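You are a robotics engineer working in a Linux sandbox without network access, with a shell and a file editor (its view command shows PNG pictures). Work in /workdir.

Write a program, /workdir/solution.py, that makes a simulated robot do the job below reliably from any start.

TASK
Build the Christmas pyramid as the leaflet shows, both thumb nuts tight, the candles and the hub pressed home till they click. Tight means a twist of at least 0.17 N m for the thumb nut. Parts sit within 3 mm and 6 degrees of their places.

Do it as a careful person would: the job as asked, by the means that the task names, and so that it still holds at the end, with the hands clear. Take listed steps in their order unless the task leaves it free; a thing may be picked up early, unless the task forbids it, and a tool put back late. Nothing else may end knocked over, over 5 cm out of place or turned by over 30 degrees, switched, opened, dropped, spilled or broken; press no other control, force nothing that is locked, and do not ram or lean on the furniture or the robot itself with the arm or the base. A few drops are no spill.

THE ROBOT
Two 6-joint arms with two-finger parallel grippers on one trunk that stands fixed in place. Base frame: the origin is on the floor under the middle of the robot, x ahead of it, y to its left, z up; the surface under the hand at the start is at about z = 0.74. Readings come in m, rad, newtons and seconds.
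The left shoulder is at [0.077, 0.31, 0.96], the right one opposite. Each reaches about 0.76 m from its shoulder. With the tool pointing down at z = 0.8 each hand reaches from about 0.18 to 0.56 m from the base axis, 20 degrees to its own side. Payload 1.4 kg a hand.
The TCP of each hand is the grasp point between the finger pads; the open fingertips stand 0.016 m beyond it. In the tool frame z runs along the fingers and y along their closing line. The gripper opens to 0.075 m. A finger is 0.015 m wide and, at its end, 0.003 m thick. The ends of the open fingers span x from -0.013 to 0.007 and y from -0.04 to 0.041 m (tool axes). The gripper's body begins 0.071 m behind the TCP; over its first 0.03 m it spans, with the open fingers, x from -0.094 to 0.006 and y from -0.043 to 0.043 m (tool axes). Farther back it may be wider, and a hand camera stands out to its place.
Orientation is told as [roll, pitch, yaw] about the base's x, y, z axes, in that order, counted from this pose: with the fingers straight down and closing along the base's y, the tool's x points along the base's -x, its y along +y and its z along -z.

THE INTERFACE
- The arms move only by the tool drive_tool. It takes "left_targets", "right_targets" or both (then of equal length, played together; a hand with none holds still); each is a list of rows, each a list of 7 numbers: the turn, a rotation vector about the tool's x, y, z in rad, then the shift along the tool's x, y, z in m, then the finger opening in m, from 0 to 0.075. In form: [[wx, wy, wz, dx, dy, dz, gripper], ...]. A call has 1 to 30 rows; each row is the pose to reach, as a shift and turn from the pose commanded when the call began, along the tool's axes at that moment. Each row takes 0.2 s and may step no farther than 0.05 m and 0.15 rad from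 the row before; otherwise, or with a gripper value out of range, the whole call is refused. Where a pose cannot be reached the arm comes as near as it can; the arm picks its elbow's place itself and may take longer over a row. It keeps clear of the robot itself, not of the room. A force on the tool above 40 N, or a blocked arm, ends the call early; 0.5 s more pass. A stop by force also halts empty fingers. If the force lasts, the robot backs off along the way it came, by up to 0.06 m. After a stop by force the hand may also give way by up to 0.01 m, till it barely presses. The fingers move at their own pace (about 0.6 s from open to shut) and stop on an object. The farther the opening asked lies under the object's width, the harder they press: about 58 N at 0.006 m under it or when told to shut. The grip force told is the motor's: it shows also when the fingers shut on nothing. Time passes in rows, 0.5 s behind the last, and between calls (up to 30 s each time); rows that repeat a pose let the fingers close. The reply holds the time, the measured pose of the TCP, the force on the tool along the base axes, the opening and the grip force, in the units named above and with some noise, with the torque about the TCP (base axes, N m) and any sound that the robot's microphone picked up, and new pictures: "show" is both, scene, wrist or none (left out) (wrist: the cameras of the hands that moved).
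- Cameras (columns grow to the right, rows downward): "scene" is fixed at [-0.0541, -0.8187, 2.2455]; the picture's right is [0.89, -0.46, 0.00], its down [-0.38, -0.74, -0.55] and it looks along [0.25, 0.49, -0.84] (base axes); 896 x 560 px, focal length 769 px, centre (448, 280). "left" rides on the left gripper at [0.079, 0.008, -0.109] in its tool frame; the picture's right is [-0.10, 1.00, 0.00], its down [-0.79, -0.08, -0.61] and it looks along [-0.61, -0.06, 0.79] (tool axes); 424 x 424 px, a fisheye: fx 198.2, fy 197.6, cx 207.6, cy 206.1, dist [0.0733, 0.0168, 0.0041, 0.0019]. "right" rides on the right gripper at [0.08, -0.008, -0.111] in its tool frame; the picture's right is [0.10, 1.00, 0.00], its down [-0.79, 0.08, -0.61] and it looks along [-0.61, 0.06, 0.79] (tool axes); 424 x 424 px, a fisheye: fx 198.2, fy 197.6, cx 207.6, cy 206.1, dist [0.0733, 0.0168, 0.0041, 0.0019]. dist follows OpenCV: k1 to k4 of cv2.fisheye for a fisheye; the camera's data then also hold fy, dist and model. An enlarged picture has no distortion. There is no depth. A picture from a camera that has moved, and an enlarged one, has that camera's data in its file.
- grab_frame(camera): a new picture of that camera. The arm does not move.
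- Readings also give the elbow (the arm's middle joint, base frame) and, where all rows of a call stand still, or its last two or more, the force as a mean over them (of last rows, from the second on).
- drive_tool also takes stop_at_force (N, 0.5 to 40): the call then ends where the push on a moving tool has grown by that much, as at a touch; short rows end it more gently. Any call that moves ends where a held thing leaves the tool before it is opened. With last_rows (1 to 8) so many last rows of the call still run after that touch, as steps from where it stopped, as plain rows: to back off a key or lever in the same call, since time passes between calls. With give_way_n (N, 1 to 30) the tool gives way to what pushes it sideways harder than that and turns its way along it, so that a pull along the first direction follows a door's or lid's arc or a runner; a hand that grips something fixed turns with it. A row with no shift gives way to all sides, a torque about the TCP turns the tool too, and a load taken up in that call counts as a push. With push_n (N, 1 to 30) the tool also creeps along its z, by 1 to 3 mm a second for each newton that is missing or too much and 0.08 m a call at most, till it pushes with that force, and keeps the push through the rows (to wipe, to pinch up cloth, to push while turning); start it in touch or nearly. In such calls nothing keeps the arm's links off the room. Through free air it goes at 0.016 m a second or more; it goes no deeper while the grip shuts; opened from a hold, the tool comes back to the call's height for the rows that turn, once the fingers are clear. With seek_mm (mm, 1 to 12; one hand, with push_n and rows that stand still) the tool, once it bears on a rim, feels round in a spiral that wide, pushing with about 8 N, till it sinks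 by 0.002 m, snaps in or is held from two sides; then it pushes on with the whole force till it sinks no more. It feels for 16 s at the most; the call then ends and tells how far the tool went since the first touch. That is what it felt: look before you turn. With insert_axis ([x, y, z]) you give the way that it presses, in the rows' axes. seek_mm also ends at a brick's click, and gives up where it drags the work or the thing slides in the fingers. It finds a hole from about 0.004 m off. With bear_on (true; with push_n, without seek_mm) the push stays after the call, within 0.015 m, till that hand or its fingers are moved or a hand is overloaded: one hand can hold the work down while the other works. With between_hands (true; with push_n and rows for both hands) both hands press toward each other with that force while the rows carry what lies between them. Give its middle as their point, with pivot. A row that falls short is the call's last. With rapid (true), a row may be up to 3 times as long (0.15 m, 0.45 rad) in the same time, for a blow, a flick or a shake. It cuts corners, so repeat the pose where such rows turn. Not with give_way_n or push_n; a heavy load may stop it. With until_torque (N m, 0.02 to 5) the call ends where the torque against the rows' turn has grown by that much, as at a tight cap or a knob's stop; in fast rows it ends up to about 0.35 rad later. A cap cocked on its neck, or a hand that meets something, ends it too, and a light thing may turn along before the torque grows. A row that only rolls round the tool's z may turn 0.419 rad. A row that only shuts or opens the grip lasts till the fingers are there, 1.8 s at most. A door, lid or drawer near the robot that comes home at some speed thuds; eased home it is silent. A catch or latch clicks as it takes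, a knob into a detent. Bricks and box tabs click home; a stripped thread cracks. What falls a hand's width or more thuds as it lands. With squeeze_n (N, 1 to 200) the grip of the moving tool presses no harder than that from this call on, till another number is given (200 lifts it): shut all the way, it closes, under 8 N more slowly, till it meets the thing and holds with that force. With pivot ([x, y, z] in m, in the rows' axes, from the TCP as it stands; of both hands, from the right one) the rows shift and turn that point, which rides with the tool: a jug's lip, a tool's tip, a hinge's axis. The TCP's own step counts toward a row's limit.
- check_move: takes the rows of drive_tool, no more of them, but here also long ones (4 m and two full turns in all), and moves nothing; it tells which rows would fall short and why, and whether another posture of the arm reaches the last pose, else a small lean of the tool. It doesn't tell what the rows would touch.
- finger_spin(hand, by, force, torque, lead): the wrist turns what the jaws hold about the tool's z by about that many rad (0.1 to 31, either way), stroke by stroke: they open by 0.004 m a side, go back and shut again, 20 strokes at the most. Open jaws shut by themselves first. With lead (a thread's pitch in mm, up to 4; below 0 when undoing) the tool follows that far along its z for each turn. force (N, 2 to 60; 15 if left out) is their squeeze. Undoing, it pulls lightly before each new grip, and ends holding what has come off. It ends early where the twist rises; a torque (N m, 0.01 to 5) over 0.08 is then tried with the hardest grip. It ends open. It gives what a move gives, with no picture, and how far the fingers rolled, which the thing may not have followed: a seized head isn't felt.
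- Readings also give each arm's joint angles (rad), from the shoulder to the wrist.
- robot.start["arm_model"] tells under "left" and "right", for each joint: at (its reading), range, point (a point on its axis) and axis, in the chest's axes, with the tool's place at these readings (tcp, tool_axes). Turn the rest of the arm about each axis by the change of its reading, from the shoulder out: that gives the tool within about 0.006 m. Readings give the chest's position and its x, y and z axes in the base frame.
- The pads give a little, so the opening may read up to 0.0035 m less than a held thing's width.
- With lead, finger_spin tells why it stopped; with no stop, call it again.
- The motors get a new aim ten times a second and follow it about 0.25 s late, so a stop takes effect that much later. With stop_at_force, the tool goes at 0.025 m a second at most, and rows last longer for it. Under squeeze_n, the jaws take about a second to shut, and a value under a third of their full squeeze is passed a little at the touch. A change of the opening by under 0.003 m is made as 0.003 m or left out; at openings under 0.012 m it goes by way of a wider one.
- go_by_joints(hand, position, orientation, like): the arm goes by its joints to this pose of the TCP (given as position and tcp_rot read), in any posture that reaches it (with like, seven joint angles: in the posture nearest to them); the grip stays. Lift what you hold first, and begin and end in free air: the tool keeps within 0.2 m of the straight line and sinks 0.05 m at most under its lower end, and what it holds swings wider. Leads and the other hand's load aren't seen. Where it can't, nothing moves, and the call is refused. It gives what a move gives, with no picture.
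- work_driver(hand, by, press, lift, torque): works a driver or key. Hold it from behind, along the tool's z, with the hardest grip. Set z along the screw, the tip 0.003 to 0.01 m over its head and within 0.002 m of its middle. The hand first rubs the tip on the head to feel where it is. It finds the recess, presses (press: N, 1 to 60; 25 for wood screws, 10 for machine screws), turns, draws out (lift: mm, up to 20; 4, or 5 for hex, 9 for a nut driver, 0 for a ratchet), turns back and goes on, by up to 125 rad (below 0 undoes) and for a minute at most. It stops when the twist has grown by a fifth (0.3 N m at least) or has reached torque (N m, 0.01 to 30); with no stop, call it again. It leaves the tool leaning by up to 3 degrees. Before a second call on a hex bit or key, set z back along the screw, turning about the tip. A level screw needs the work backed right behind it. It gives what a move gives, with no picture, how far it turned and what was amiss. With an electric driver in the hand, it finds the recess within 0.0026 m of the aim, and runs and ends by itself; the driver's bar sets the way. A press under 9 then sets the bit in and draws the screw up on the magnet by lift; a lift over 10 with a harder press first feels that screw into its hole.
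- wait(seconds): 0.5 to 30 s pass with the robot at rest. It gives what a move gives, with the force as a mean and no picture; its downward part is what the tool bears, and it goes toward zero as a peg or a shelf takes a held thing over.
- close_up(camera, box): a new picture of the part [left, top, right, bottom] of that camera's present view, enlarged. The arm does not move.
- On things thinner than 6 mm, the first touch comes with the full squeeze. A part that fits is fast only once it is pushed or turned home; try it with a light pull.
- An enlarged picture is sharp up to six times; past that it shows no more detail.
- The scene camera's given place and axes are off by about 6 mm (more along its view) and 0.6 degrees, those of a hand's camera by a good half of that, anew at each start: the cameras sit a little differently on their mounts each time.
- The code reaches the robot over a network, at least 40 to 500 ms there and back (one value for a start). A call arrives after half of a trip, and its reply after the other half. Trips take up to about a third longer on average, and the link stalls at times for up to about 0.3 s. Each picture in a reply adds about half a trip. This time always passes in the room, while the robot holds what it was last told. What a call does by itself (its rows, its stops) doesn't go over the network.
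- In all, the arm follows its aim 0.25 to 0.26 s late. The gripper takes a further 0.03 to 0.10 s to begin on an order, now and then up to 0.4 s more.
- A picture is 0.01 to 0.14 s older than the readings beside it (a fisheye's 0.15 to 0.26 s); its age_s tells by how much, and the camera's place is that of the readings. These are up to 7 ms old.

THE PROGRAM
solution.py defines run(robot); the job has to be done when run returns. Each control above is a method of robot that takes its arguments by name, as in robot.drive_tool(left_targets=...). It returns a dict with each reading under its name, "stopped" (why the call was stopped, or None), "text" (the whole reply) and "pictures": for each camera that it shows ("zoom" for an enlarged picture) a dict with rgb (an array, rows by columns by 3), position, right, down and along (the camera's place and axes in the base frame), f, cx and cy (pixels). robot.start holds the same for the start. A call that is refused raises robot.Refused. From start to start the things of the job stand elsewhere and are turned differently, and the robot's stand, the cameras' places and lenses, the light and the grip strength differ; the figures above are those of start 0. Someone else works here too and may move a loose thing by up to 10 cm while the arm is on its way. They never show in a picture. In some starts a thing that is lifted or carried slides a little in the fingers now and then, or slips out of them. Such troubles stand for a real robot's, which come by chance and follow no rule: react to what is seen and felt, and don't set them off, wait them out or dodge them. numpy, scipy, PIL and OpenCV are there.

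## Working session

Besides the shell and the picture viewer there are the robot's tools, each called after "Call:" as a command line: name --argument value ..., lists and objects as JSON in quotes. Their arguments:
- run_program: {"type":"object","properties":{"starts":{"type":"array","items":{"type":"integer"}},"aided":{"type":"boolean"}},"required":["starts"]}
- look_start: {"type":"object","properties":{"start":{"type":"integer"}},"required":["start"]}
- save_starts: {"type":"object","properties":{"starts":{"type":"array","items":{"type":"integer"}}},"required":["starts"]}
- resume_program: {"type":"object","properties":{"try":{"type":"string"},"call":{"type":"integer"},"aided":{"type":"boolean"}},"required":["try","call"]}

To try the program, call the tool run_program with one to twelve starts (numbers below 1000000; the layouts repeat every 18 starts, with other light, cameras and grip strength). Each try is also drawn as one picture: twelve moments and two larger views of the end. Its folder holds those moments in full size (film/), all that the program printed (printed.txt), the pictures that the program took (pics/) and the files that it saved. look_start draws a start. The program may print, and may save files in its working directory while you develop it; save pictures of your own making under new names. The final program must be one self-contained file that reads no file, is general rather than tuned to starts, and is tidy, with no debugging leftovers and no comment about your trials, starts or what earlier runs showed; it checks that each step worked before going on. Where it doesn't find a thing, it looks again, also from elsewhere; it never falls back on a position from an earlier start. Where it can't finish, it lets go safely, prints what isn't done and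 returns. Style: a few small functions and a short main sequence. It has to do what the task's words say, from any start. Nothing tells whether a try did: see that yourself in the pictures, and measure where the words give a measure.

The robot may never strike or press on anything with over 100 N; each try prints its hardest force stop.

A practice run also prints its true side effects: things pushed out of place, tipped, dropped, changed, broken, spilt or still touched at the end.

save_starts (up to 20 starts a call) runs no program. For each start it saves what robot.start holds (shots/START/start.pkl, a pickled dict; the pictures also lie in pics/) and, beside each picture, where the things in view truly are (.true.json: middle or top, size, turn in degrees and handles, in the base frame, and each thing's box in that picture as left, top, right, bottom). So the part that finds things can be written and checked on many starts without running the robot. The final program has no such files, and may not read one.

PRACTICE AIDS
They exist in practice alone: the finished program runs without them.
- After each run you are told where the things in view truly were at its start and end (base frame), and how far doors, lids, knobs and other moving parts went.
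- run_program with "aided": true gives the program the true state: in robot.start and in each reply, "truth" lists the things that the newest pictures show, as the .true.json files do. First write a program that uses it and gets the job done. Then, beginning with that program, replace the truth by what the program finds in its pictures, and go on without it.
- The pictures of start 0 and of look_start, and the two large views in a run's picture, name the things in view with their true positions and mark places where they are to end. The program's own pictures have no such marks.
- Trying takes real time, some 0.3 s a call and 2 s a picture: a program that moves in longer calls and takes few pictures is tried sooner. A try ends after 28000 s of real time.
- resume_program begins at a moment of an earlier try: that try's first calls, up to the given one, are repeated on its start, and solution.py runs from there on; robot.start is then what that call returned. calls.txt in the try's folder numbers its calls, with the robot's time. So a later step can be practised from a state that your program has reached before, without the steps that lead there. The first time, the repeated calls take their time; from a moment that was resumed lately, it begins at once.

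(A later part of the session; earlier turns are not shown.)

```bash
cd /workdir/dev; cat p01_maths.py; cat p08_finder.py
```

```text
"""Builds the Christmas pyramid with two arms and their hand cameras.

Every part has a small solid model. Its edges are matched to the pictures in one
Kalman filter, which also learns how far the soft arms are from their readings.
"""
import os
os.environ.setdefault('OPENBLAS_NUM_THREADS', '1')
from contextlib import contextmanager, suppress
from functools import cache, cached_property
from itertools import islice, product
import cv2
import numpy as np
from numpy import cos, pi, radians, sin
from numpy import degrees  #DEV
from numpy.linalg import inv, norm
from scipy.linalg import block_diag
from scipy.spatial import ConvexHull, cKDTree
from scipy.spatial.transform import Rotation

cv2.setNumThreads(1)
MM = 1e-3
X, Y, Z = np.eye(3)
TABLE = 0.74
BOARD_TOP = TABLE + 16 * MM
RANDOM = np.random.default_rng(0)


class Trouble(Exception):
    """A step did not work."""


# ---------------------------------------------------------------- poses

def first(option):
    return option[0]


def unit(v):
    v = np.asarray(v, float)
    return v / np.maximum(norm(v, axis=-1, keepdims=True), 1e-12)


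def frame(rot=None, at=(0, 0, 0)):
    pose = np.eye(4)
    if rot is not None:
        pose[:3, :3] = rot
    pose[:3, 3] = at
    return pose


def rotation(vector):
    return cv2.Rodrigues(np.array(vector, float))[0]


def rotvec(pose):
    return Rotation.from_matrix(pose[:3, :3]).as_rotvec()


def twist_of(pose):
    return np.r_[rotvec(pose), pose[:3, 3]]


def turn(vector, about=(0, 0, 0)):
    rot = rotation(vector)
    return frame(rot, about - rot @ np.asarray(about, float))


def shift(vector):
    return frame(None, vector)


def backed(pose, distance):
    return pose @ shift(-distance * Z)


def raised(pose, height):
    return shift(height * Z) @ pose


def apply(pose, points):
    return np.asarray(points, float) @ pose[:3, :3].T + pose[:3, 3]


def swing(a, b):
    """The smallest rotation vector that takes direction a to direction b."""
    axis = np.cross(a, b)
    angle = np.arctan2(norm(axis), np.dot(a, b))
    return unit(axis if norm(axis) > 1e-9 else np.cross(a, (0.6, 0.8, 0.1))) * angle


def bearing(vector):
    return np.arctan2(vector[1], vector[0])


def adjoint(pose):
    """Maps a small turn and shift in a frame's own axes to a twist about the origin."""
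    rot, out = pose[:3, :3], np.zeros((6, 6))
    out[:3, :3] = out[3:, 3:] = rot
    out[3:, :3] = np.cross(pose[:3, 3], rot.T).T
    return out


def blend(a, b, share):
    return frame(a[:3, :3] @ rotation(share * rotvec(inv(a) @ b)), a[:3, 3] + share * (b - a)[:3, 3])


def stride(a, b, length, angle):
    """How many steps of a given length and angle lie between two poses."""
    return max(norm((b - a)[:3, 3]) / length, norm(rotvec(inv(a) @ b)) / angle)


def spread(turns, shifts):
    """Six standard deviations, from degrees and millimetres."""
    return np.r_[radians(turns) * np.ones(3), MM * np.ones(3) * shifts]


# ---------------------------------------------------------------- finding things

FLAT = 'board', 'leaflet', 'base'
TELLING = dict(board=PINE, leaflet=PAPER, base=BEECH, turntable=FIR, hub=RED, column=RED, bar=WALNUT, nut=GOLD,
               candle=FLAME, vane=BEECH)
DOUBTS = dict(board=spread((0.03, 0.03, 4), (15, 15, 0.2)), base=spread((0.03, 0.03, 6), (8, 8, 0.1)),
              leaflet=spread((0.03, 1, 3), (10, 10, 0.2)), hub=spread((4, 4, 7), 2), vane=spread((8, 3, 3), 2),
              nut=spread(10, 2))


def find_fingers(world, arm):
    """Learns how the camera sits on the hand, and its colour cast."""
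    for opening in (0.075, 0.02):
        arm.grip(opening)
        arm.rest()
        tips = np.vstack([apply(finger.pose, [0.016 * Z, -0.02 * Z]) for finger in arm.fingers])
        view = arm.shoot()
        view.white = arm.white = table_tone(view.rgb)
        world.see(view, arm.fingers)
        world.see(arm.shoot(tips), arm.fingers)


def render(view, solids):
    """For every fourth pixel each way: the point that it shows, that point's material, and whether it is the table."""
    eye, grid = view.camera.pose, view.pixels()[2::4, 2::4] - 0.5
    rays = view.rays(grid.reshape(-1, 2)) @ eye[:3, :3].T
    reach, material, number = cast(solids, eye[:3, 3], rays)
    layers = eye[:3, 3] + reach[:, None] * rays, material, number < 0
    return [layer.reshape(grid.shape[:2] + layer.shape[1:]) for layer in layers]


def widened(mask, scale):
    return cv2.dilate(mask.astype('u1').repeat(scale, 0).repeat(scale, 1), np.ones((scale + 1, scale + 1))) > 0


def station(arm, eye, boxes):
    """Some views from where the hand is. The camera's pose stays in the filter as an eye, to be improved later."""
    eye.put(np.eye(4), np.zeros(6), arm.camera)
    eye.attach(None)
    views = [View(arm.picture(box), eye, arm.white) for box in boxes]
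    for view in views:
        view.free &= ~widened(~render(view, arm.solids())[2], 4)
    return views


def survey(world, outward):
    """Pictures from all round, place by place; each time from other places, and some of them farther out."""
    stations, stray = [], (world.rim is not None) * np.array([0.02, 0.04, 0, 6, 6, 12])
    for arm in world.arms:
        for place in SURVEY + RANDOM.uniform(-stray, stray):
            place[1] += RANDOM.uniform(0, outward)
            place = place * (1, arm.side, 1, arm.side, 1, arm.side)
            travel(world, arm, tool_pose(place[:3], *radians(place[3:])), 0.02, rest=2)
            stations.append(station(arm, world.eyes[len(stations)], TILES))
        park(world, arm)
    return stations


def table_rim(views):
    """The lines that bound the table top."""
    cells, votes = np.mgrid[0.1:1:0.005, -0.8:0.8:0.005, TABLE:1].reshape(3, -1).T, 0
    for view in views:
        row, column = view.index(view.project(apply(inv(view.camera.pose), cells)))
        votes += view.free[row, column] * (view.likenesses[TABLETOP, row // 2, column // 2].astype('f4') - 0.3)
    return ConvexHull(cells[votes > 0.8, :2]).equations


class Clue:
    """How much better each of some materials would explain each pixel of a view than the known things do."""

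    def __init__(self, world, view, kind, materials):
        self.view, self.eye, like = view, view.camera.pose, view.likenesses.astype('f4')
        points, paint, is_table = render(view, [part.solid for part in world.known()])
        explained = np.max([like[known] * widened(paint == known, 2) for known in np.unique(paint)], axis=0)
        explained = np.maximum(explained, like[PINE] * (kind == 'base'))
        usable = view.free[::2, ::2] & ~widened((is_table & (world.inside(points) < 0)) | (paint == PAPER), 2)
        self.reach = norm(points - self.eye[:3, 3], axis=-1).astype('f4').repeat(2, 0).repeat(2, 1).ravel() + 2 * MM
        self.gains = (usable * np.log((like[materials] + 0.03) / (explained + 0.03))).reshape(len(materials), -1)

    def gain(self, local, layers):
        row, column = self.view.index(self.view.project(local))
        cell = row // 2 * (self.view.size[0] // 2) + column // 2
        return self.gains.ravel()[cell + layers * len(self.reach)] * (norm(local, axis=-1) < self.reach[cell])

    def suspects(self, layer, heights):
        """Points at some heights on rays through pixels that speak for a material."""
        gains = np.maximum(self.gains[layer], 0) ** 2 + 1e-9
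        chosen = RANDOM.choice(len(gains), len(heights), p=gains / gains.sum())
        pixels = self.view.pixels()[::2, ::2].reshape(-1, 2)[chosen]
        rays = self.view.rays(pixels + 0.5) @ self.eye[:3, :3].T
        return self.eye[:3, 3] + rays * ((heights - self.eye[2, 3]) / rays[:, 2])[:, None]


def frames(turns, shifts):
    poses = np.tile(np.eye(4), (len(turns), 1, 1))
    poses[:, :3, :3], poses[:, :3, 3] = Rotation.from_rotvec(turns).as_matrix(), shifts
    return poses


def sharpness(view, points):
    """How well a view shows some points: its pixels to a millimetre there, less for each point that is out of it."""
    local = apply(inv(view.camera.pose), points)
    return view.holds(view.project(local)).mean() ** 2 * view.focal[0] * MM / norm(local.mean(0))


def telling_points(kind):
    return SHAPES[kind].cloud[SHAPES[kind].skin[:, 6] == TELLING[kind]]


class Search:
    """Looks for things of one kind, by the tones of their faces in all pictures."""

    def __init__(self, world, stations, kind):
        self.world, self.kind, self.shape, self.flat = world, kind, SHAPES[kind], kind in FLAT
        materials, layers = np.unique(self.shape.skin[:, 6].astype(int), return_inverse=True)
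        self.skin, self.layer = np.c_[self.shape.skin[:, :6], layers], list(materials).index(TELLING[kind])
        self.telling = telling_points(kind)
        self.stations = [[Clue(world, view, kind, materials) for view in views[:1 if self.flat else 3]]
                         for views in stations]

    def places(self):
        """Points that several pictures show in the thing's most telling material, the surest first."""
        top = self.telling[:, 2].max() if self.flat else 0.07
        clues = [clue for station in self.stations for clue in station]
        points = np.vstack([clue.suspects(self.layer, TABLE + RANDOM.uniform(0, top, 1000)) for clue in clues])
        known = [part.cloud for part in self.world.known() if part.kind != 'board'] + [0 * Z]
        beside = cKDTree(np.vstack(known)).query(points, distance_upper_bound=4 * MM)[0]
        points = points[(self.world.inside(points) > 0) & (beside == np.inf)]
        votes = sum(clue.gain(apply(inv(clue.eye), points).astype('f4'), self.layer) for clue in clues)
        points = points[np.argsort(-votes)[:(votes > 0).sum()]]
        while len(points):
            yield points[0]
            points = points[norm(points - points[0], axis=1) > max(0.5 * self.shape.radius, 0.02)]

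    def scores(self, poses, clues, count):
        skin = self.skin[RANDOM.permutation(len(self.skin))[:count]]
        points, normals, total = np.c_[skin[:, :3], np.ones(len(skin))].T.astype('f4'), skin[:, 3:6].T.astype('f4'), 0
        for clue in clues:
            seen = (inv(clue.eye) @ poses).astype('f4')[:, :3]
            local = (seen.swapaxes(0, 1).reshape(-1, 4) @ points).reshape(3, len(poses), -1).transpose(1, 2, 0)
            facing = -np.einsum('pij,pi->pj', seen[..., :3], unit(seen[..., 3])).astype('f4') @ normals
            total += (clue.gain(local, skin[:, 6].astype(int)) * np.maximum(facing, 0)).mean(1)
        return total - 100 * np.maximum(TABLE - (poses[:, 2] @ points).min(1) - 2 * MM, 0)

    def unlike(self, poses, count):
        """The first few poses that differ in attitude."""
        chosen, symmetries = [], np.array(SYMMETRIES.get(self.kind, FLIPS[:2]))[:, :3, :3]
        while len(poses) and len(chosen) < count:
            chosen.append(poses[0])
            poses = poses[np.einsum('pij,sij->ps', poses[:, :3, :3], poses[0, :3, :3] @ symmetries).max(1) < 2.5]
        return np.array(chosen)

    def poses_at(self, place):
        """Some good poses that cover a point: many tries, of which the best are varied ever less."""
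        ball = place + 0.6 * self.shape.radius * BALL
        clues = [max(station, key=lambda clue: sharpness(clue.view, ball)) for station in self.stations]
        clues = sorted(clues, key=lambda clue: -sharpness(clue.view, ball))[:6]
        count, pivot = 1000, shift(self.telling.mean(0))
        tilts = (RANDOM.random((count, 1)) < 0.7 * (not self.flat)) * Rotation.random(count, RANDOM).as_rotvec()
        poses = (frames(np.outer(RANDOM.uniform(-pi, pi, count), Z), place)
                 @ frames(tilts, 0) @ frames(0 * tilts, -RANDOM.choice(self.telling, count)))
        levers = np.array([norm(np.cross(self.shape.cloud - pivot[:3, 3], axis), axis=1).mean() for axis in (X, Y, Z)])
        flips, count = Rotation.create_group('O').as_rotvec(), 300
        for stage, size in enumerate(np.geomspace(0.12 * self.shape.radius + MM, 0.6 * MM, 14)):
            if self.flat:
                poses[:, 2, 3] = TABLE
            scores = self.scores(poses, clues, 60 + 15 * stage)
            best = self.unlike(poses[np.argsort(-scores)], max(14 - stage, 4))
            turns = np.clip(RANDOM.normal(0, size, (count, 3)) / levers, -0.6, 0.6)
            flipped = RANDOM.random(count) < 0.2 * (stage < 9)
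            turns[flipped] += RANDOM.choice(flips, flipped.sum())
            changes = frames(turns * (Z if self.flat else 1), RANDOM.normal(0, size, (count, 3)))
            poses = np.vstack([best, RANDOM.choice(best, count) @ pivot @ changes @ inv(pivot)])
        DEV['scores'] = self.scores(best, clues, 400)  #DEV
        if self.kind == 'hub':
            return [best[0] @ spin for spin in SPINS[:4]]
        return [pose @ FLIPS[int(self.kind == 'base' and pose[0, 0] < 0)] for pose in best]


def confirm(world, views, part):
    """Fits a part in the pictures that show it, the best first, and tells how well its outline matches them."""
    cloud = part.cloud[::20]
    rated = sorted([(sharpness(view, cloud), k) for k, view in enumerate(views)], reverse=True)
    shares, counts = [0], [20]
    for rating, k in rated[:99 if part.kind in FLAT else 8]:
        if rating > 0.08:
            fit = Fit(world, part, views[k])
            if fit.share > GOOD_FIT + 0.05:
                fit.keep()
            shares.append(fit.share)
            counts.append(fit.expected * views[k].focal[0] / 200)
    DEV['shares'] = np.array(shares[1:])  #DEV
    return np.average(shares, weights=counts)


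def assume(world, views, part, pose, doubt):
    """Takes a part to lie near a pose; tells how well the pictures bear out the part or the load that hides it."""
    part.put(pose, np.zeros(6))
    part.loosen(doubt, pose @ shift(part.shape.middle * (part.kind not in FLAT)))
    part.known = True
    matches = [confirm(world, views, each) for each in [part] + part.load]
    return max(matches[0], np.mean(matches) + 0.15 * bool(part.load))


def levelled(kind, pose):
    """The pose made upright, about the telling part and without turning the x axis aside."""
    pivot = shift(telling_points(kind).mean(0))
    return frame(rotation(Z * bearing(pose[:, 0])), (pose @ pivot)[:3, 3]) @ inv(pivot)


def best_match(world, views, part, poses):
    """The match, pose and doubt of the guess that the edges bear out best; an upright one gets a start."""
    def tried(pose, level):
        doubt = DOUBTS.get(part.kind, spread(5, 2)) * np.where(level, (0.05, 0.05, 1, 1, 1, 1), 1)
        for _ in range(2):
            with world.belief.on_trial():
                match, pose, part.known = assume(world, views, part, pose, doubt), part.pose, False
            if match < 0.5:
                break
        DEV['tried'].append('%.2f/%.0f' % (match, degrees(np.arccos(pose[2, 2].clip(-1, 1)))))  #DEV
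        return match + 0.025 * level - np.mean(world.sunk(part.kind, pose) > 6 * MM), pose, doubt

    DEV['tried'] = []  #DEV
    guesses = sorted([tried(pose, False) for pose in poses], key=first, reverse=True)
    guesses += [tried(levelled(part.kind, guess[1]), True) for guess in guesses[:2] if part.kind not in FLAT]
    return max(guesses, key=first)


def accept(world, views, part, match, pose, doubt):
    part.forget()
    if match > 0.62:
        assume(world, views, part, pose, doubt)
        sunk = world.sunk(part.kind, part.pose)
        part.local = shift(sunk[sunk < 5 * MM].max(initial=0) * Z) @ part.local
    dev_log('ACCEPT', part.known, part.kind, '%.2f' % match, part.middle * 1000, part.pose[:3, 2], *DEV['tried'])  #DEV


def find(world, stations, kind, seats):
    """Tries likely places for the missing parts of a kind; a fair match or a seat counts if no good match turns up."""
    def is_new(point):
        return not any(part.known and part.surrounds(point) for part in world.all(kind))

    def take(guess):
        if world.missing(kind) and is_new(apply(guess[1], search.telling.mean(0))):
            accept(world, views, world.missing(kind)[0], *guess)

    search, views, fair = Search(world, stations, kind), sum(stations, []), []
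    for place in islice(filter(is_new, search.places()), 2 * len(world.missing(kind)) + 9):
        fair.append(best_match(world, views, world.missing(kind)[0], search.poses_at(place)))
        dev_log('place', kind, place * 1000, DEV['scores'], *DEV['tried'])  #DEV
        if fair[-1][0] > 0.72:
            take(fair.pop())
        if not world.missing(kind):
            return
    for seat in seats:
        match, *rest = best_match(world, views, world.missing(kind)[0], seat @ SYMMETRIES[kind][:8])
        dev_log('seat', kind, *DEV['tried'])  #DEV
        fair.append((match + 0.1, *rest))
    for guess in sorted(fair, key=first, reverse=True):
        take(guess)


def find_spin(world, views, turntable):
    """The turntable spins at a touch, so every way that it may face is tried."""
    def match(spin):
        with world.belief.on_trial():
            turntable.local = turntable.local @ spin
            value = confirm(world, views, turntable)  #DEV
            dev_log('spin', degrees(rotvec(spin)[2]), '%.2f' % value)  #DEV
            return value + 0.05 * (spin is SPINS[0])  #DEV
            return confirm(world, views, turntable) + 0.05 * (spin is SPINS[0])

    turntable.local = turntable.local @ max(SPINS[-3:] + SPINS[:5], key=match)


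def recheck(world, views, part, at_work):
    """Looks whether a part is still where it was. What is fast or built in is only measured anew."""
    if part.parent:
        part.unsettle()
        if part.kind == 'turntable':
            find_spin(world, views, part)
        match = confirm(world, views, part)
        dev_log('recheck', part.kind, '%.2f' % match, DEV['shares'])  #DEV
        if match < 0.4 and at_work and not part.fast:
            part.forget()
    else:
        fitted = part.fitted
        match, pose, doubt = best_match(world, views, part, [part.pose])
        accept(world, views, part, match - 0.05 * (part.kind not in FLAT), pose, doubt)
        part.fitted = fitted and part.known


def take_stock(world, step):
    """Looks all round for every thing, and again from other places if some are missing."""
    for arm in world.arms:
        find_fingers(world, arm)
    for outward in (0, 0.2):
        stations = survey(world, outward)
        for kind in KIT:
            for part in world.all(kind):
                if part.known:
                    recheck(world, sum(stations, []), part, kind == step.kind)
            if world.missing(kind):
                if kind in FLAT:
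                    world.rim = table_rim([views[0] for views in stations])
                find(world, stations, kind, step.host.pose @ step.seats if kind == step.kind else [])
        if all(part.known for part in world.parts):
            return
```

```bash
cd /workdir/dev; grep -l "bring_base\|spot" x*.py; cat x13.py; cat x14.py
```

```text
x13.py
x8.py
xo.py
def advance(world, step):
    slack = [part for part in step.parts if part.fitted and not part.fast and part.kind == 'nut']
    loose = sorted([part for part in step.parts if part.known and not part.fitted], key=lambda part: (
        part.kind == 'vane' and part.pose[2, 2] > 0, (-1 if part.kind == 'vane' else 1) * norm(part.middle - world.base.middle)))
    if not world.base.known or not slack + loose:
        raise Trouble(f'a {step.kind if world.base.known else "base"} is not found')
    if step.kind == 'base':
        bring_base(world, step)
    elif slack:
        screw_on(world, slack[0])
    else:
        step.skip += 1
        add_part(world, step, loose[(step.skip - 1) % len(loose)])
        step.skip = 0
NEW_ROUGH=rough_grasps
def OLD_ROUGH(part):
    return [Grasp('nut', inv(part.pose) @ backed(tool_pose(part.middle, 0, pitch, yaw), 0.012), 0.026, 0.004, 9)
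            for pitch, yaw in product(radians((-35, -45, -55)), radians(range(-60, 61, 20))) if part.kind == 'nut']
def snap(world,arm,nut):
    dev_views(world,arm.shoot(np.vstack(nut.cloud[::20,None]+0.015*BALL)),[nut],[nut])
def run(robot):
    global rough_grasps
    robot=Counter(robot);world=World(robot);steps=leaflet_steps(world);step=steps[5]
    take_stock(world,steps[0]);dev_save(world,'stock')
    for k in range(3):
        try:
            nut=max([p for p in world.all('nut') if p.known],key=lambda p:p.middle[0]);hub=world.all('hub')[0]
            old=(dev_start()//18)%3==0 if k==0 else k==1
            rough_grasps=OLD_ROUGH if old else NEW_ROUGH
            inspect(world,nut);dev_save(world,'inspected')
            arm,grasp=plan_pick(world,nut,step);T=nut.pose@grasp.pose
            print(k,'old' if old else 'new','nut',(nut.middle*1000).round(),nut.pose[:3,2],'depth %.1f th %.0f'%(grasp.depth*1000,degrees(np.arccos(abs(grasp.pose[2,1])))),'z',T[:3,2],'y',T[:3,1],'gap %.1f'%(1000*Room(world,arm,[]).gap(T,grasp.wide,care=0)))
            park(world,arm.twin);reach_round(world,arm,nut,grasp);snap(world,arm,nut);n=DEV['n']
            ok=pinches(arm);print('   v%d'%n,'width %.1f'%(arm.width*1000),ok);snap(world,arm,nut)
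            if not ok: raise Trouble('not in the fingers')
            take(arm,nut);P=arm.pose;lift(arm,step);look(world,arm,nut);print('   in hand',dev_fmt(nut.local@grasp.pose),'w %.1f'%(arm.width*1000))
            arm.slide(raised(arm.pose,TABLE+0.3*MM-nut.cloud[:,2].min()),pace=5*MM,free=False);let_go(arm);nut.unsettle(2);look(world,arm,nut)
        except Trouble as t:
            print('   Setback',t)
            try: clear_hands(world,step);take_stock(world,step)
            except Trouble as t: print('  ',t);break
            if k: break
```

```bash
cd /workdir/dev; cat p06_arm.py; cat devtools.py
```

```text
# ---------------------------------------------------------------- the arms

DOWN = np.diag([-1.0, 1, -1])
JOINT_PLACES = np.array([[0.06, 0, 0], [0.08, 0, 0], [0.08, 0, 0.264], [0.325, 0, 0.324], [0.325, 0, 0.25],
                         [0.325, 0, 0.2147]])
JOINT_ZERO = np.array([0, 0, pi / 2, pi / 2, pi / 2, 0])
JOINT_LOW = np.array([-1.5, -1.0, 0.45, -1.536, 0.035, -2.059])
JOINT_HIGH = np.array([1.5, 2.06, 3.05, 1.536, 3.107, 2.059])
STIFFNESS = np.array([80.0, 80, 80, 10, 10, 10])
DRAW_IN = np.array([0, -0.49, 1, -0.51, 0, 0])   # bends the elbow, keeping the tool's bearing and pitch
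LIFT = np.array([0, -0.25, -0.6, 0.5, 0, 0])
MOST_LEAD = 0.118
BALL = unit([corner for corner in product((-1, 0, 1), repeat=3) if any(corner)])


def tool_pose(position, roll=0, pitch=0, yaw=0):
    return frame(Rotation.from_euler('xyz', (roll, pitch, yaw)).as_matrix() @ DOWN, position)


class Linkage(Body):
    """An arm's joints. Its estimates: each joint's offset, sag under weight and play, and the shoulder's shift."""

    def __init__(self, belief, side, chest):
        guess = np.r_[np.zeros(6), 0, 2, 1.5, 10, 10, 0, 2, 0, 0, 0, 1.5, 1.2, 0, 0, 0] * 1e-3
        doubt = np.r_[15, 15, 15, 35, 35, 35, 0, 1, 1, 6, 8, 0, 1, 0.6, 0.6, 1, 1.5, 1.5, 2, 2, 2] * 1e-3
        super().__init__(belief, guess, doubt)
        self.side, self.shoulder = side, chest + 0.3 * side * Y
        self.axes = np.array([-side * Z, Y, Y, Y, side * X, side * Z])
        self.cached = None, None

    def stepped(self, local, change):
        return local + change

    def chain(self, joints):
        """The tool's pose, and a point on each joint's axis with its direction."""
        pose, places, axes = shift(self.shoulder), [], []
        for place, axis, angle in zip(JOINT_PLACES, self.axes, joints - JOINT_ZERO):
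            places.append(apply(pose, place))
            axes.append(pose[:3, :3] @ axis)
            pose = pose @ turn(axis * angle, place)
        return pose @ frame(DOWN, (0.281, 0, 0.0837)), np.array(places), np.array(axes)

    def solve(self, poses):
        """The joints for poses of the tool; where one is too far, the elbow comes out straight."""
        x, y, z = ((poses @ (-0.044, 0, -0.1663, 1))[..., :3] - self.shoulder - JOINT_PLACES[0]).T
        heading, (ahead, left, top) = np.arctan2(y, x), (poses[..., :3, :3] @ DOWN).T.swapaxes(0, 1)
        ahead, left = cos(heading) * ahead + sin(heading) * left, cos(heading) * left - sin(heading) * ahead
        pitch, roll, spin = np.arctan2(ahead[2], top[2]), -np.arcsin(left[2].clip(-1, 1)), np.arctan2(*left[:2])
        out, up = np.hypot(x, y) - 0.02 + 0.074 * sin(pitch), z + 0.074 * cos(pitch)
        upper, fore = 0.264, np.hypot(0.245, 0.06)
        bend = np.arccos(np.clip((out ** 2 + up ** 2 - upper ** 2 - fore ** 2) / (2 * upper * fore), -1, 1))
        lean = np.arctan2(out, up) - np.arctan2(fore * sin(bend), upper + fore * cos(bend))
        elbow = bend + np.arctan2(0.06, 0.245)
        return np.array([-self.side * heading, lean, elbow, pitch + pi - lean - elbow,
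                         pi / 2 + self.side * roll, self.side * spin]).T

    def bends(self, joints, play):
        """How much each estimate turns each joint."""
        tool, places, axes = self.chain(joints)
        middles = [*((places[1:3] + places[2:4]) / 2), places[3], places[4], apply(tool, (-0.044, 0, -0.1))]
        weights = -9.81 * np.outer([1.0, 0.9, 0.4, 0.45, 0.8], Z)
        load = [np.cross(middles[max(j - 1, 0):] - places[j], weights[max(j - 1, 0):]).sum(0) @ axes[j]
                for j in range(6)]
        return np.hstack([np.eye(6), np.diag(load), -np.diag(play)])

    def read(self, joints, reading, play):
        self.joints, self.reading, self.play = joints, reading, play
        self.bending, self.cached = self.bends(joints, play), (None, None)
        self.remainder = inv(self.chain(joints)[0]) @ reading

    def bent(self):
        if self.cached[0] is not self.local:
            self.cached = self.local, self.chain(self.joints + self.bending @ self.local[:18])
        return self.cached[1]

    @property
    def pose(self):
        return shift(self.local[18:]) @ self.bent()[0] @ self.remainder

    def twist(self):
        _, places, axes = self.bent()
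        twist = np.zeros((6, len(self.belief.cov)))
        twist[:, self.slot] = np.c_[np.c_[axes, np.cross(places, axes)].T @ self.bending, np.eye(6)[:, 3:]]
        return twist

    def reading_for(self, true, play=np.zeros(6)):
        return true - self.bends(true, play) @ self.local[:18]


def slack_after(state, steps, gap):
    """Which side of its gap each joint lies on after each step."""
    states = []
    for step in steps:
        state = np.clip(state + step / gap, -1, 1)
        states.append(state)
    return np.array(states)


class Arm:
    def __init__(self, robot, belief, name):
        self.robot, self.name, self.side = robot, name, 1 if name == 'left' else -1
        self.linkage = Linkage(belief, self.side, np.array(robot.start['chest position']))
        self.hand = Body(belief, np.eye(4), spread(0.2, 0.8), self.linkage)
        self.linkage.read(*self.posture(robot.start), np.zeros(6))
        self.held = self.grasp = self.twin = None
        self.mishaps = []
        self.note(robot.start)
        self.aim, self.sure, self.opening = self.linkage.reading, False, min(self.width, 0.075)
        self.lag, self.droop = np.array([4.4, 12, 9, 9, 10, 7]) * 1e-3, np.array([0, -2, 0, 0, 0, 0]) * 1e-3
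        picture = robot.start['pictures'][name]
        axes = Rotation.from_matrix(np.c_[picture['right'], picture['down'], picture['along']]).as_matrix()
        self.camera = Body(belief, inv(self.aim) @ frame(axes, picture['position']), spread(0.4, 3), self.hand)
        self.lens, self.white = View(picture), 0
        self.fingers = [Part(belief, 'finger', finger_shape(side).done()) for side in (-1, 1)]
        self.palm, self.casing = palm_shape(self.side).done(), lens_shape(self.side).done()
        self.place_fingers()

    @property
    def pose(self):
        return self.hand.pose

    @property
    def joints(self):
        return self.solve(self.pose)

    @property
    def motors(self):
        return self.linkage.solve(self.linkage.reading)

    def solve(self, pose):
        return self.linkage.solve(shift(-self.linkage.local[18:]) @ pose @ inv(self.hand.local))

    def pose_at(self, joints):
        return shift(self.linkage.local[18:]) @ self.linkage.chain(joints)[0] @ self.hand.local

    def motors_at(self, poses):
        return self.solve(poses) - self.linkage.bending @ self.linkage.local[:18]

    def awkwardness(self, poses):
        """A cost for poses of the tool, which grows near the joints' limits and as the elbow gets straight."""
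        motors = self.motors_at(poses)
        leeway = np.minimum(motors - JOINT_LOW, JOINT_HIGH - motors).min(-1)
        cost = (3 * np.maximum(0.23 - leeway, 0) + 1.2 * np.maximum(1.45 - motors[..., 2], 0)
                + 0.1 * np.abs(motors[..., 5]) + 0.2 * np.abs(motors[..., 4] - pi / 2))
        return np.where(leeway > 0.03, cost, np.inf)

    def misgiving(self, poses):
        """A cost for poses of the tool like those in which something has gone wrong."""
        scale = np.array([0.3, 0.3, 0.3, 0.06])
        return sum(np.exp(-np.square((poses - mishap) / scale).sum((1, 2))) for mishap in self.mishaps)

    def trunk_gap(self, motors, opening):
        """How much nearer the hand may be told to come to the robot's own trunk and shoulders."""
        x, y, z = np.abs(apply(self.linkage.chain(motors)[0], self.skin(opening))).T
        trunk = norm(np.maximum([x - 0.15, y - 0.44, z - 0.845], 0), axis=0) - 0.035
        shoulders = norm([x - 0.06, y - 0.3, np.maximum(z - 0.98, 0)], axis=0) - 0.1
        return min(trunk.min(), shoulders.min())

    def posture(self, reply):
        joints = np.delete(reply[self.name + '_joint angles'], 2)
        told = tool_pose(reply[self.name + '_position'], *reply[self.name + '_tcp_rot'])
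        return joints, frame(blend(told, self.linkage.chain(joints)[0], 0.5)[:3, :3], told[:3, 3])

    def note(self, reply):
        self.width = reply[self.name + '_gripper_width']
        self.torque = reply[self.name + '_wrist_torque'][2]
        if self.held and self.held.kind in CLICKING:
            self.held.fast |= 'snap' in reply['text'] or 'click' in reply['text']

    def place_fingers(self):
        for side, finger in zip((-1, 1), self.fingers):
            finger.put(shift(side * self.width / 2 * Y), spread(0.05, (0.1, 0.3, 0.1)), self.hand)

    def moved(self, reply, path=()):
        """Takes in the readings after a move along a path of joint angles."""
        joints, reading = self.posture(reply)
        steps = np.diff([self.motors, *path, self.linkage.solve(reading)], axis=0)
        self.linkage.read(joints, reading, slack_after(self.linkage.play, steps, 0.003)[-1])
        kept = np.exp(-norm(steps.sum(0)) / 0.5)
        self.hand.local = blend(np.eye(4), self.hand.local, kept)
        self.hand.fade(kept)
        self.hand.loosen(np.hypot(np.sqrt(1 - kept ** 2) * spread(0.2, 0.8), spread(0.06, 0.15)))
        self.note(reply)
        self.place_fingers()

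    def drive(self, aims, path=(), **options):
        """Tells the arm some joint angles, one for each row. It goes on if a hand that carries nothing lost touch."""
        poses, aims = [self.aim], np.array([self.linkage.solve(self.aim), *aims])
        aims = np.clip(aims + np.maximum(JOINT_LOW[2] - aims[:, 2:3], 0) * DRAW_IN, JOINT_LOW, JOINT_HIGH)
        for last, joints in zip(aims, aims[1:]):
            count = int(1.05 * stride(poses[-1], self.linkage.chain(joints)[0], 0.05, 0.15)) + 1
            poses += [self.linkage.chain(between)[0] for between in np.linspace(last, joints, count + 1)[1:]]
        for start in range(1, len(poses), 30):
            rows = [[*map(float, twist_of(inv(self.aim) @ pose)), float(self.opening)] for pose in poses[start:][:30]]
            reply = self.robot.drive_tool(**{self.name + '_targets': rows}, **options)
            self.aim = poses[start:][:30][-1]
            self.note(reply)
            dev_call(self, poses, options, reply)  #DEV
            if reply['stopped'] or 'out of reach' in reply['text']:
                self.interrupted(reply)
                self.twin.interrupted(reply)
                idle = [arm for arm in (self, self.twin) if not arm.held]
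                if any(f'{arm.name} hand): the held thing' in reply['text'] for arm in idle):
                    return self.drive(aims[norm(aims - self.motors, axis=1).argmin():], **options)
                raise Trouble(f'the {self.name} hand was stopped: {reply["stopped"] or "out of reach"}')
        self.moved(reply, path)
        return reply

    def interrupted(self, reply):
        self.moved(reply)
        self.hand.loosen(spread(0.3, 1))
        self.aim, self.sure = self.linkage.reading, False

    def pin_aim(self):
        """Rows count from the pose last told, so after a stop that pose is told anew."""
        angles = Rotation.from_matrix(self.aim[:3, :3] @ DOWN).as_euler('xyz')
        with suppress(self.robot.Refused):
            reply = self.robot.go_by_joints(hand=self.name, position=self.aim[:3, 3].tolist(),
                                            orientation=angles.tolist())
            dev_call(self, [self.aim], dict(pin=1), reply)  #DEV
            self.moved(reply)
            self.sure = not reply['stopped']

    @property
    def lead(self):
        return self.linkage.solve(self.aim) - self.motors

    def follow(self, path, rest=0, free=True, **options):
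        """Drives along true joint angles, leading each motor by the lag of its friction, which it learns."""
        steps = np.diff([self.joints, *path], axis=0)
        plays = slack_after(self.linkage.play, steps, 0.003)
        motors = np.array([self.linkage.reading_for(*state) for state in zip(path, plays)])
        sides = slack_after(np.clip((self.lead - self.droop) / self.lag, -1, 1), steps, 0.0015)
        aims = motors + self.droop + sides * self.lag
        reply = self.drive([*aims, *aims[-1:].repeat(rest, 0)], motors[:-2], **options)
        miss = self.lead - self.droop - sides[-1] * self.lag
        dev_log('     miss', (miss * 1000).round(0), sides[-1].round(1), (self.pose - self.pose_at(path[-1]))[:3, 3] * 1000)  #DEV
        if free and self.sure:
            telling = (np.abs(slack_after(np.zeros(6), steps, 0.012)[-1]) == 1) * np.clip(miss, -0.008, 0.008)
            self.lag = np.maximum(self.lag + 0.1 * telling * sides[-1], 0.002)
            self.droop = self.droop + 0.1 * telling
        return reply

    def lead_for(self, force, pose, at):
        """How far the soft joints must be led for a point in the tool's axes to push straight down."""
        _, places, axes = self.linkage.chain(self.solve(pose))
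        lead = np.cross(axes, apply(pose, at) - places) @ (-force * Z) / STIFFNESS
        return self.droop + lead + np.clip(lead, -self.lag, self.lag)

    def can_bear(self, force, pose, at):
        """The arm counts as blocked where it is told a pose too far from the one that it is in."""
        lead = self.lead_for(force, pose, at)
        return (norm((self.pose_at(self.solve(pose) + lead) - pose)[:3, 3]) < MOST_LEAD
                and self.trunk_gap(self.motors_at(pose) + lead, 0) > 5 * MM)

    def bear(self, force):
        """Pushes the held part straight down."""
        start = self.linkage.solve(self.aim)
        end = self.motors + self.lead_for(force, self.pose, self.held.local[:3, 3])
        self.drive([*np.linspace(start, end, int(np.abs(end - start).max() / 0.035) + 3)[1:], end])

    def slide(self, *poses, pace=10 * MM, **options):
        """Moves the tool along straight lines."""
        path = []
        for a, b in zip([self.pose, *poses], poses):
            count = int(stride(a, b, pace, 0.07)) + 2
            path += [self.solve(blend(a, b, share)) for share in np.linspace(0, 1, count + 1)[1:]]
        return self.follow(path, **options)

    def sweep(self, corners, **options):
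        """Moves by the joints through some postures, starting and ending gently."""
        corners = np.array([self.joints, *corners])
        fine = np.vstack([np.linspace(a, b, 12, endpoint=False) for a, b in zip(corners, corners[1:])] + [corners[-1]])
        poses = [self.pose_at(joints) for joints in fine]
        rows = np.cumsum([0] + [stride(a, b, 0.03, 0.1) + 1e-6 for a, b in zip(poses, poses[1:])])
        speeds = np.r_[0.4, np.ones(int(rows[-1])), 0.6, 0.25]
        marks = np.cumsum(speeds) / speeds.sum() * rows[-1]
        return self.follow(np.transpose([np.interp(marks, rows, joint) for joint in fine.T]), **options)

    def grip(self, opening, **options):
        """Eases the arm where it is, and moves the fingers till they are there or hold something."""
        self.opening = np.clip(opening, 0, 0.075)
        for _ in range(3):
            reply = self.drive([self.motors + self.droop], **options)
            if abs(self.width - self.opening) < min(opening, 3 * MM) or reply[self.name + '_gripper_force'] > 10:
                break

    def rest(self):
        self.note(self.robot.wait(seconds=0.5))
        self.place_fingers()

    def solids(self):
        return [(self.palm, self.pose)] + [finger.solid for finger in self.fingers]

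    def balls(self, joints):
        """Middles of balls that hold the links from the elbow to the wrist."""
        _, places, axes = self.linkage.chain(joints)
        return np.vstack([np.linspace(places[2], places[3], 7),
                          np.linspace(places[4], places[4] + 0.06 * self.side * axes[4], 3)])

    def skin(self, opening):
        """Points over the hand in the tool's axes."""
        fingers = [finger.shape.cloud + side * opening / 2 * Y for side, finger in zip((-1, 1), self.fingers)]
        return np.vstack([*fingers, self.palm.cloud, self.casing.cloud])

    def box_round(self, points):
        """The square of the camera's picture that holds some points."""
        pixels = self.lens.project(apply(inv(self.camera.pose), points))
        side = int(np.clip(np.ptp(pixels, axis=0).max() + 16, 72, 280))
        corner = np.clip((pixels.min(0) + pixels.max(0) - side) / 2, 2, self.lens.size - side - 2).astype(int)
        return [*corner.tolist(), *(corner + side).tolist()]

    def picture(self, box=None):
        if box is None:
            return self.robot.grab_frame(camera=self.name)['pictures'][self.name]
        return self.robot.close_up(camera=self.name, box=box)['pictures']['zoom']

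    def shoot(self, points=None):
        """A new view of the camera, enlarged round some points if they are given."""
        return View(self.picture(None if points is None else self.box_round(points)), self.camera, self.white)

    def obstacle(self, pose):
        balls = self.balls(self.solve(pose))[:, None] + 0.055 * BALL
        return np.vstack([apply(pose, self.skin(self.width)), balls.reshape(-1, 3)])


# ======== dev tools
import pickle,time,json
np.set_printoptions(precision=2,suppress=True,linewidth=170)
KIND={'pyramid base':'base','turntable':'turntable','column':'column','battery candle':'candle','cross bar':'bar','thumb nut':'nut','vane hub':'hub','vane':'vane'}
def dev_truth(s):
    T={}
    for c in['scene','left','right']:
        for t in json.load(open(f'/workdir/shots/{s%18}/pics/000_{c}.true.json'))['things']: T[(t['name'],tuple(t['centre']))]=t
    return list(T.values())
def dev_poses(s):
    T=dev_truth(s);out=[]
    for t in T:
        if t['tilt']==0 and t['name'] in KIND:
            k=KIND[t['name']];R=rotation(Z*radians(t['yaw']+30*(k=='turntable')+90*(k=='base')));P=frame(R,t['centre']-R@SHAPES[k].middle)
            if k=='vane': P[2,3]=.756
            out.append((k,P))
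    col=sorted([t for t in T if t['name']=='column'],key=lambda t:t['centre'][0]);R=rotation(Z*radians(col[0]['yaw']+90))
    out.append(('board',frame(R,np.r_[col[0]['centre'][:2],.74]-R@[.042,-.06,0])))
    V=[t for t in T if t['name']=='vane'];yaws=[t['yaw'] for t in V];y=max(yaws,key=yaws.count);R=rotation(Z*radians(y+90))
    P=np.array([t['centre'] for t in V if t['yaw']==y])@R;out.append(('board',frame(R,R@np.array([P[:,0].max()-.030,P[:,1].min()+.051,.74]))))
    return out
def dev_draw(view,solids,shown=None,z=1):
    im=cv2.resize(view.rgb,None,fx=z,fy=z,interpolation=cv2.INTER_CUBIC).copy()
    for sh,p in (solids if shown is None else shown):
        for u in Outline(view,sh,p,solids).pixels: cv2.circle(im,tuple(int(v) for v in np.round(((u+.5)*z-.5)*16)),13,(0,0,255),-1,cv2.LINE_AA,4)
    return im[...,::-1]
def dev_fmt(p):
    t=twist_of(p);return '(%.1f %.1f %.1f mm | %.1f %.1f %.1f deg)'%(*t[3:]*1000,*degrees(t[:3]))
DEV=dict(t=0,n=0,fits=[],f=None,call=0)
def dev_log(*a):
    if DEV['f'] is None: DEV['f']=open('dev.log','w')
    print('%.0f'%DEV['t'],*a,file=DEV['f'],flush=True)
def dev_call(arm,poses,options,r):
    DEV['t']=r['t'];P=tool_pose(r[arm.name+'_position'],*r[arm.name+'_tcp_rot'])
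    extra=[l for l in r['text'].split('\n') if not l.startswith(('t:','left_','right_','chest','left joints','right joints'))]
    DEV.get('quiet') or dev_log('  drive',arm.name[0],len(poses),{k:(np.round(v,2).tolist()) for k,v in options.items()} or '','at',P[:3,3]*1000,'aim-at',(poses[-1]-P)[:3,3]*1000,'F',r[arm.name+'_force'],'w %.1f'%(r[arm.name+'_gripper_width']*1000),r[arm.name+'_gripper_force'],*(['OTHER',np.array(r[o+'_position'])*1000,r[o+'_force']] if DEV.get('both') and (o:='left' if arm.name=='right' else 'right') else []),r['stopped'] or '',*extra)
def dev_fit(w,f):
    if f.count:
        cam=f.outline.view.camera
        old=f.part.pose,cam.pose;w.belief.step(f.before,f.change);now=f.part.pose,cam.pose;w.belief.step(f.before,0*f.change)
        d=inv(inv(old[1])@old[0])@inv(now[1])@now[0]
        DEV['fits'].append('%s %.2f/%d s%.1f d%.1f/%.1f'%(f.part.kind[:4],f.share,f.count,f.surprise,norm(d[:3,3])*1000,degrees(norm(rotvec(d)))))
def dev_views(w,view,parts,found):
    S=w.solids(view);DEV['n']+=1
    cv2.imwrite('v%03d.jpg'%DEV['n'],dev_draw(view,S,[p.solid for p in parts]),[1,88]);dev_log('see v%03d'%DEV['n'],' | '.join(DEV['fits']));DEV['fits']=[]
    with open('views.pkl','ab') as f:
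        pickle.dump(dict(n=DEV['n'],png=cv2.imencode('.png',view.rgb)[1],focal=view.focal,centre=view.centre,bend=view.bend,white=view.white,cam=view.camera.pose,
            parts=[(p.kind,p.pose,p in found) for p in w.known()],hands=[(a.side,a.pose,[g.pose for g in a.fingers]) for a in w.arms]),f)
def dev_start(): return int(os.getcwd().split('start')[-1].split('_')[0])
def dev_seed(w,s):
    for k,P in dev_poses(s):
        p=[p for p in w.all(k) if not p.known][0];p.known=True
        p.put(P,spread((.02,.02,1) if k in('board','base') else (.7,.7,1),(1,1,.1 if k in('board','base') else .5)))
class Counter:
    def __init__(s,robot): s.robot=robot;s.start=robot.start;s.Refused=robot.Refused
    def __getattr__(s,k):
        if k.startswith('__'): raise AttributeError(k)
        f=getattr(s.robot,k)
        def g(**a):
            r=f(**a);DEV['call']+=1
            if 'truth' in r and r['truth']: DEV['truth']=r['truth']
            return r
        return g
def dev_save(w,tag=''):
    import copy
    rb=w.robot;w.robot=w.left.robot=w.right.robot=None
    sh=[(p,p.shape) for p in w.parts]
    for p,_ in sh: p.shape=None
    def enc(o): return (type(o).__name__,id(o))
    import io
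    class P(pickle.Pickler):
        def reducer_override(s,o):
            if isinstance(o,type) and globals().get(o.__name__) is o and o.__module__==__name__: return (eval,("__import__('builtins').DEVG[%r]"%o.__name__,))
            return NotImplemented
    P(open('w%04d.pkl'%DEV['call'],'wb')).dump((w,DEV['call'],DEV['n']))
    for p,s in sh: p.shape=s
    w.robot=w.left.robot=w.right.robot=rb;dev_log('SAVED call',DEV['call'],tag)
def dev_load(path,robot):
    import builtins;builtins.DEVG=globals()
    w,DEV['call'],DEV['n']=pickle.load(open(path,'rb'))
    for p in w.parts: p.shape=SHAPES[p.kind]
    w.robot=w.left.robot=w.right.robot=robot;w.left.twin,w.right.twin=w.right,w.left;
    if not hasattr(w,'spot'):
        w.spot=w.table;w.spot.local=w.base.pose
        for a in w.arms: a.mishaps=[]
        for p in w.parts: p.fast=p.fitted and (p.kind in CLICKING or p.kind=='nut' and not p.slack)
    return w
```

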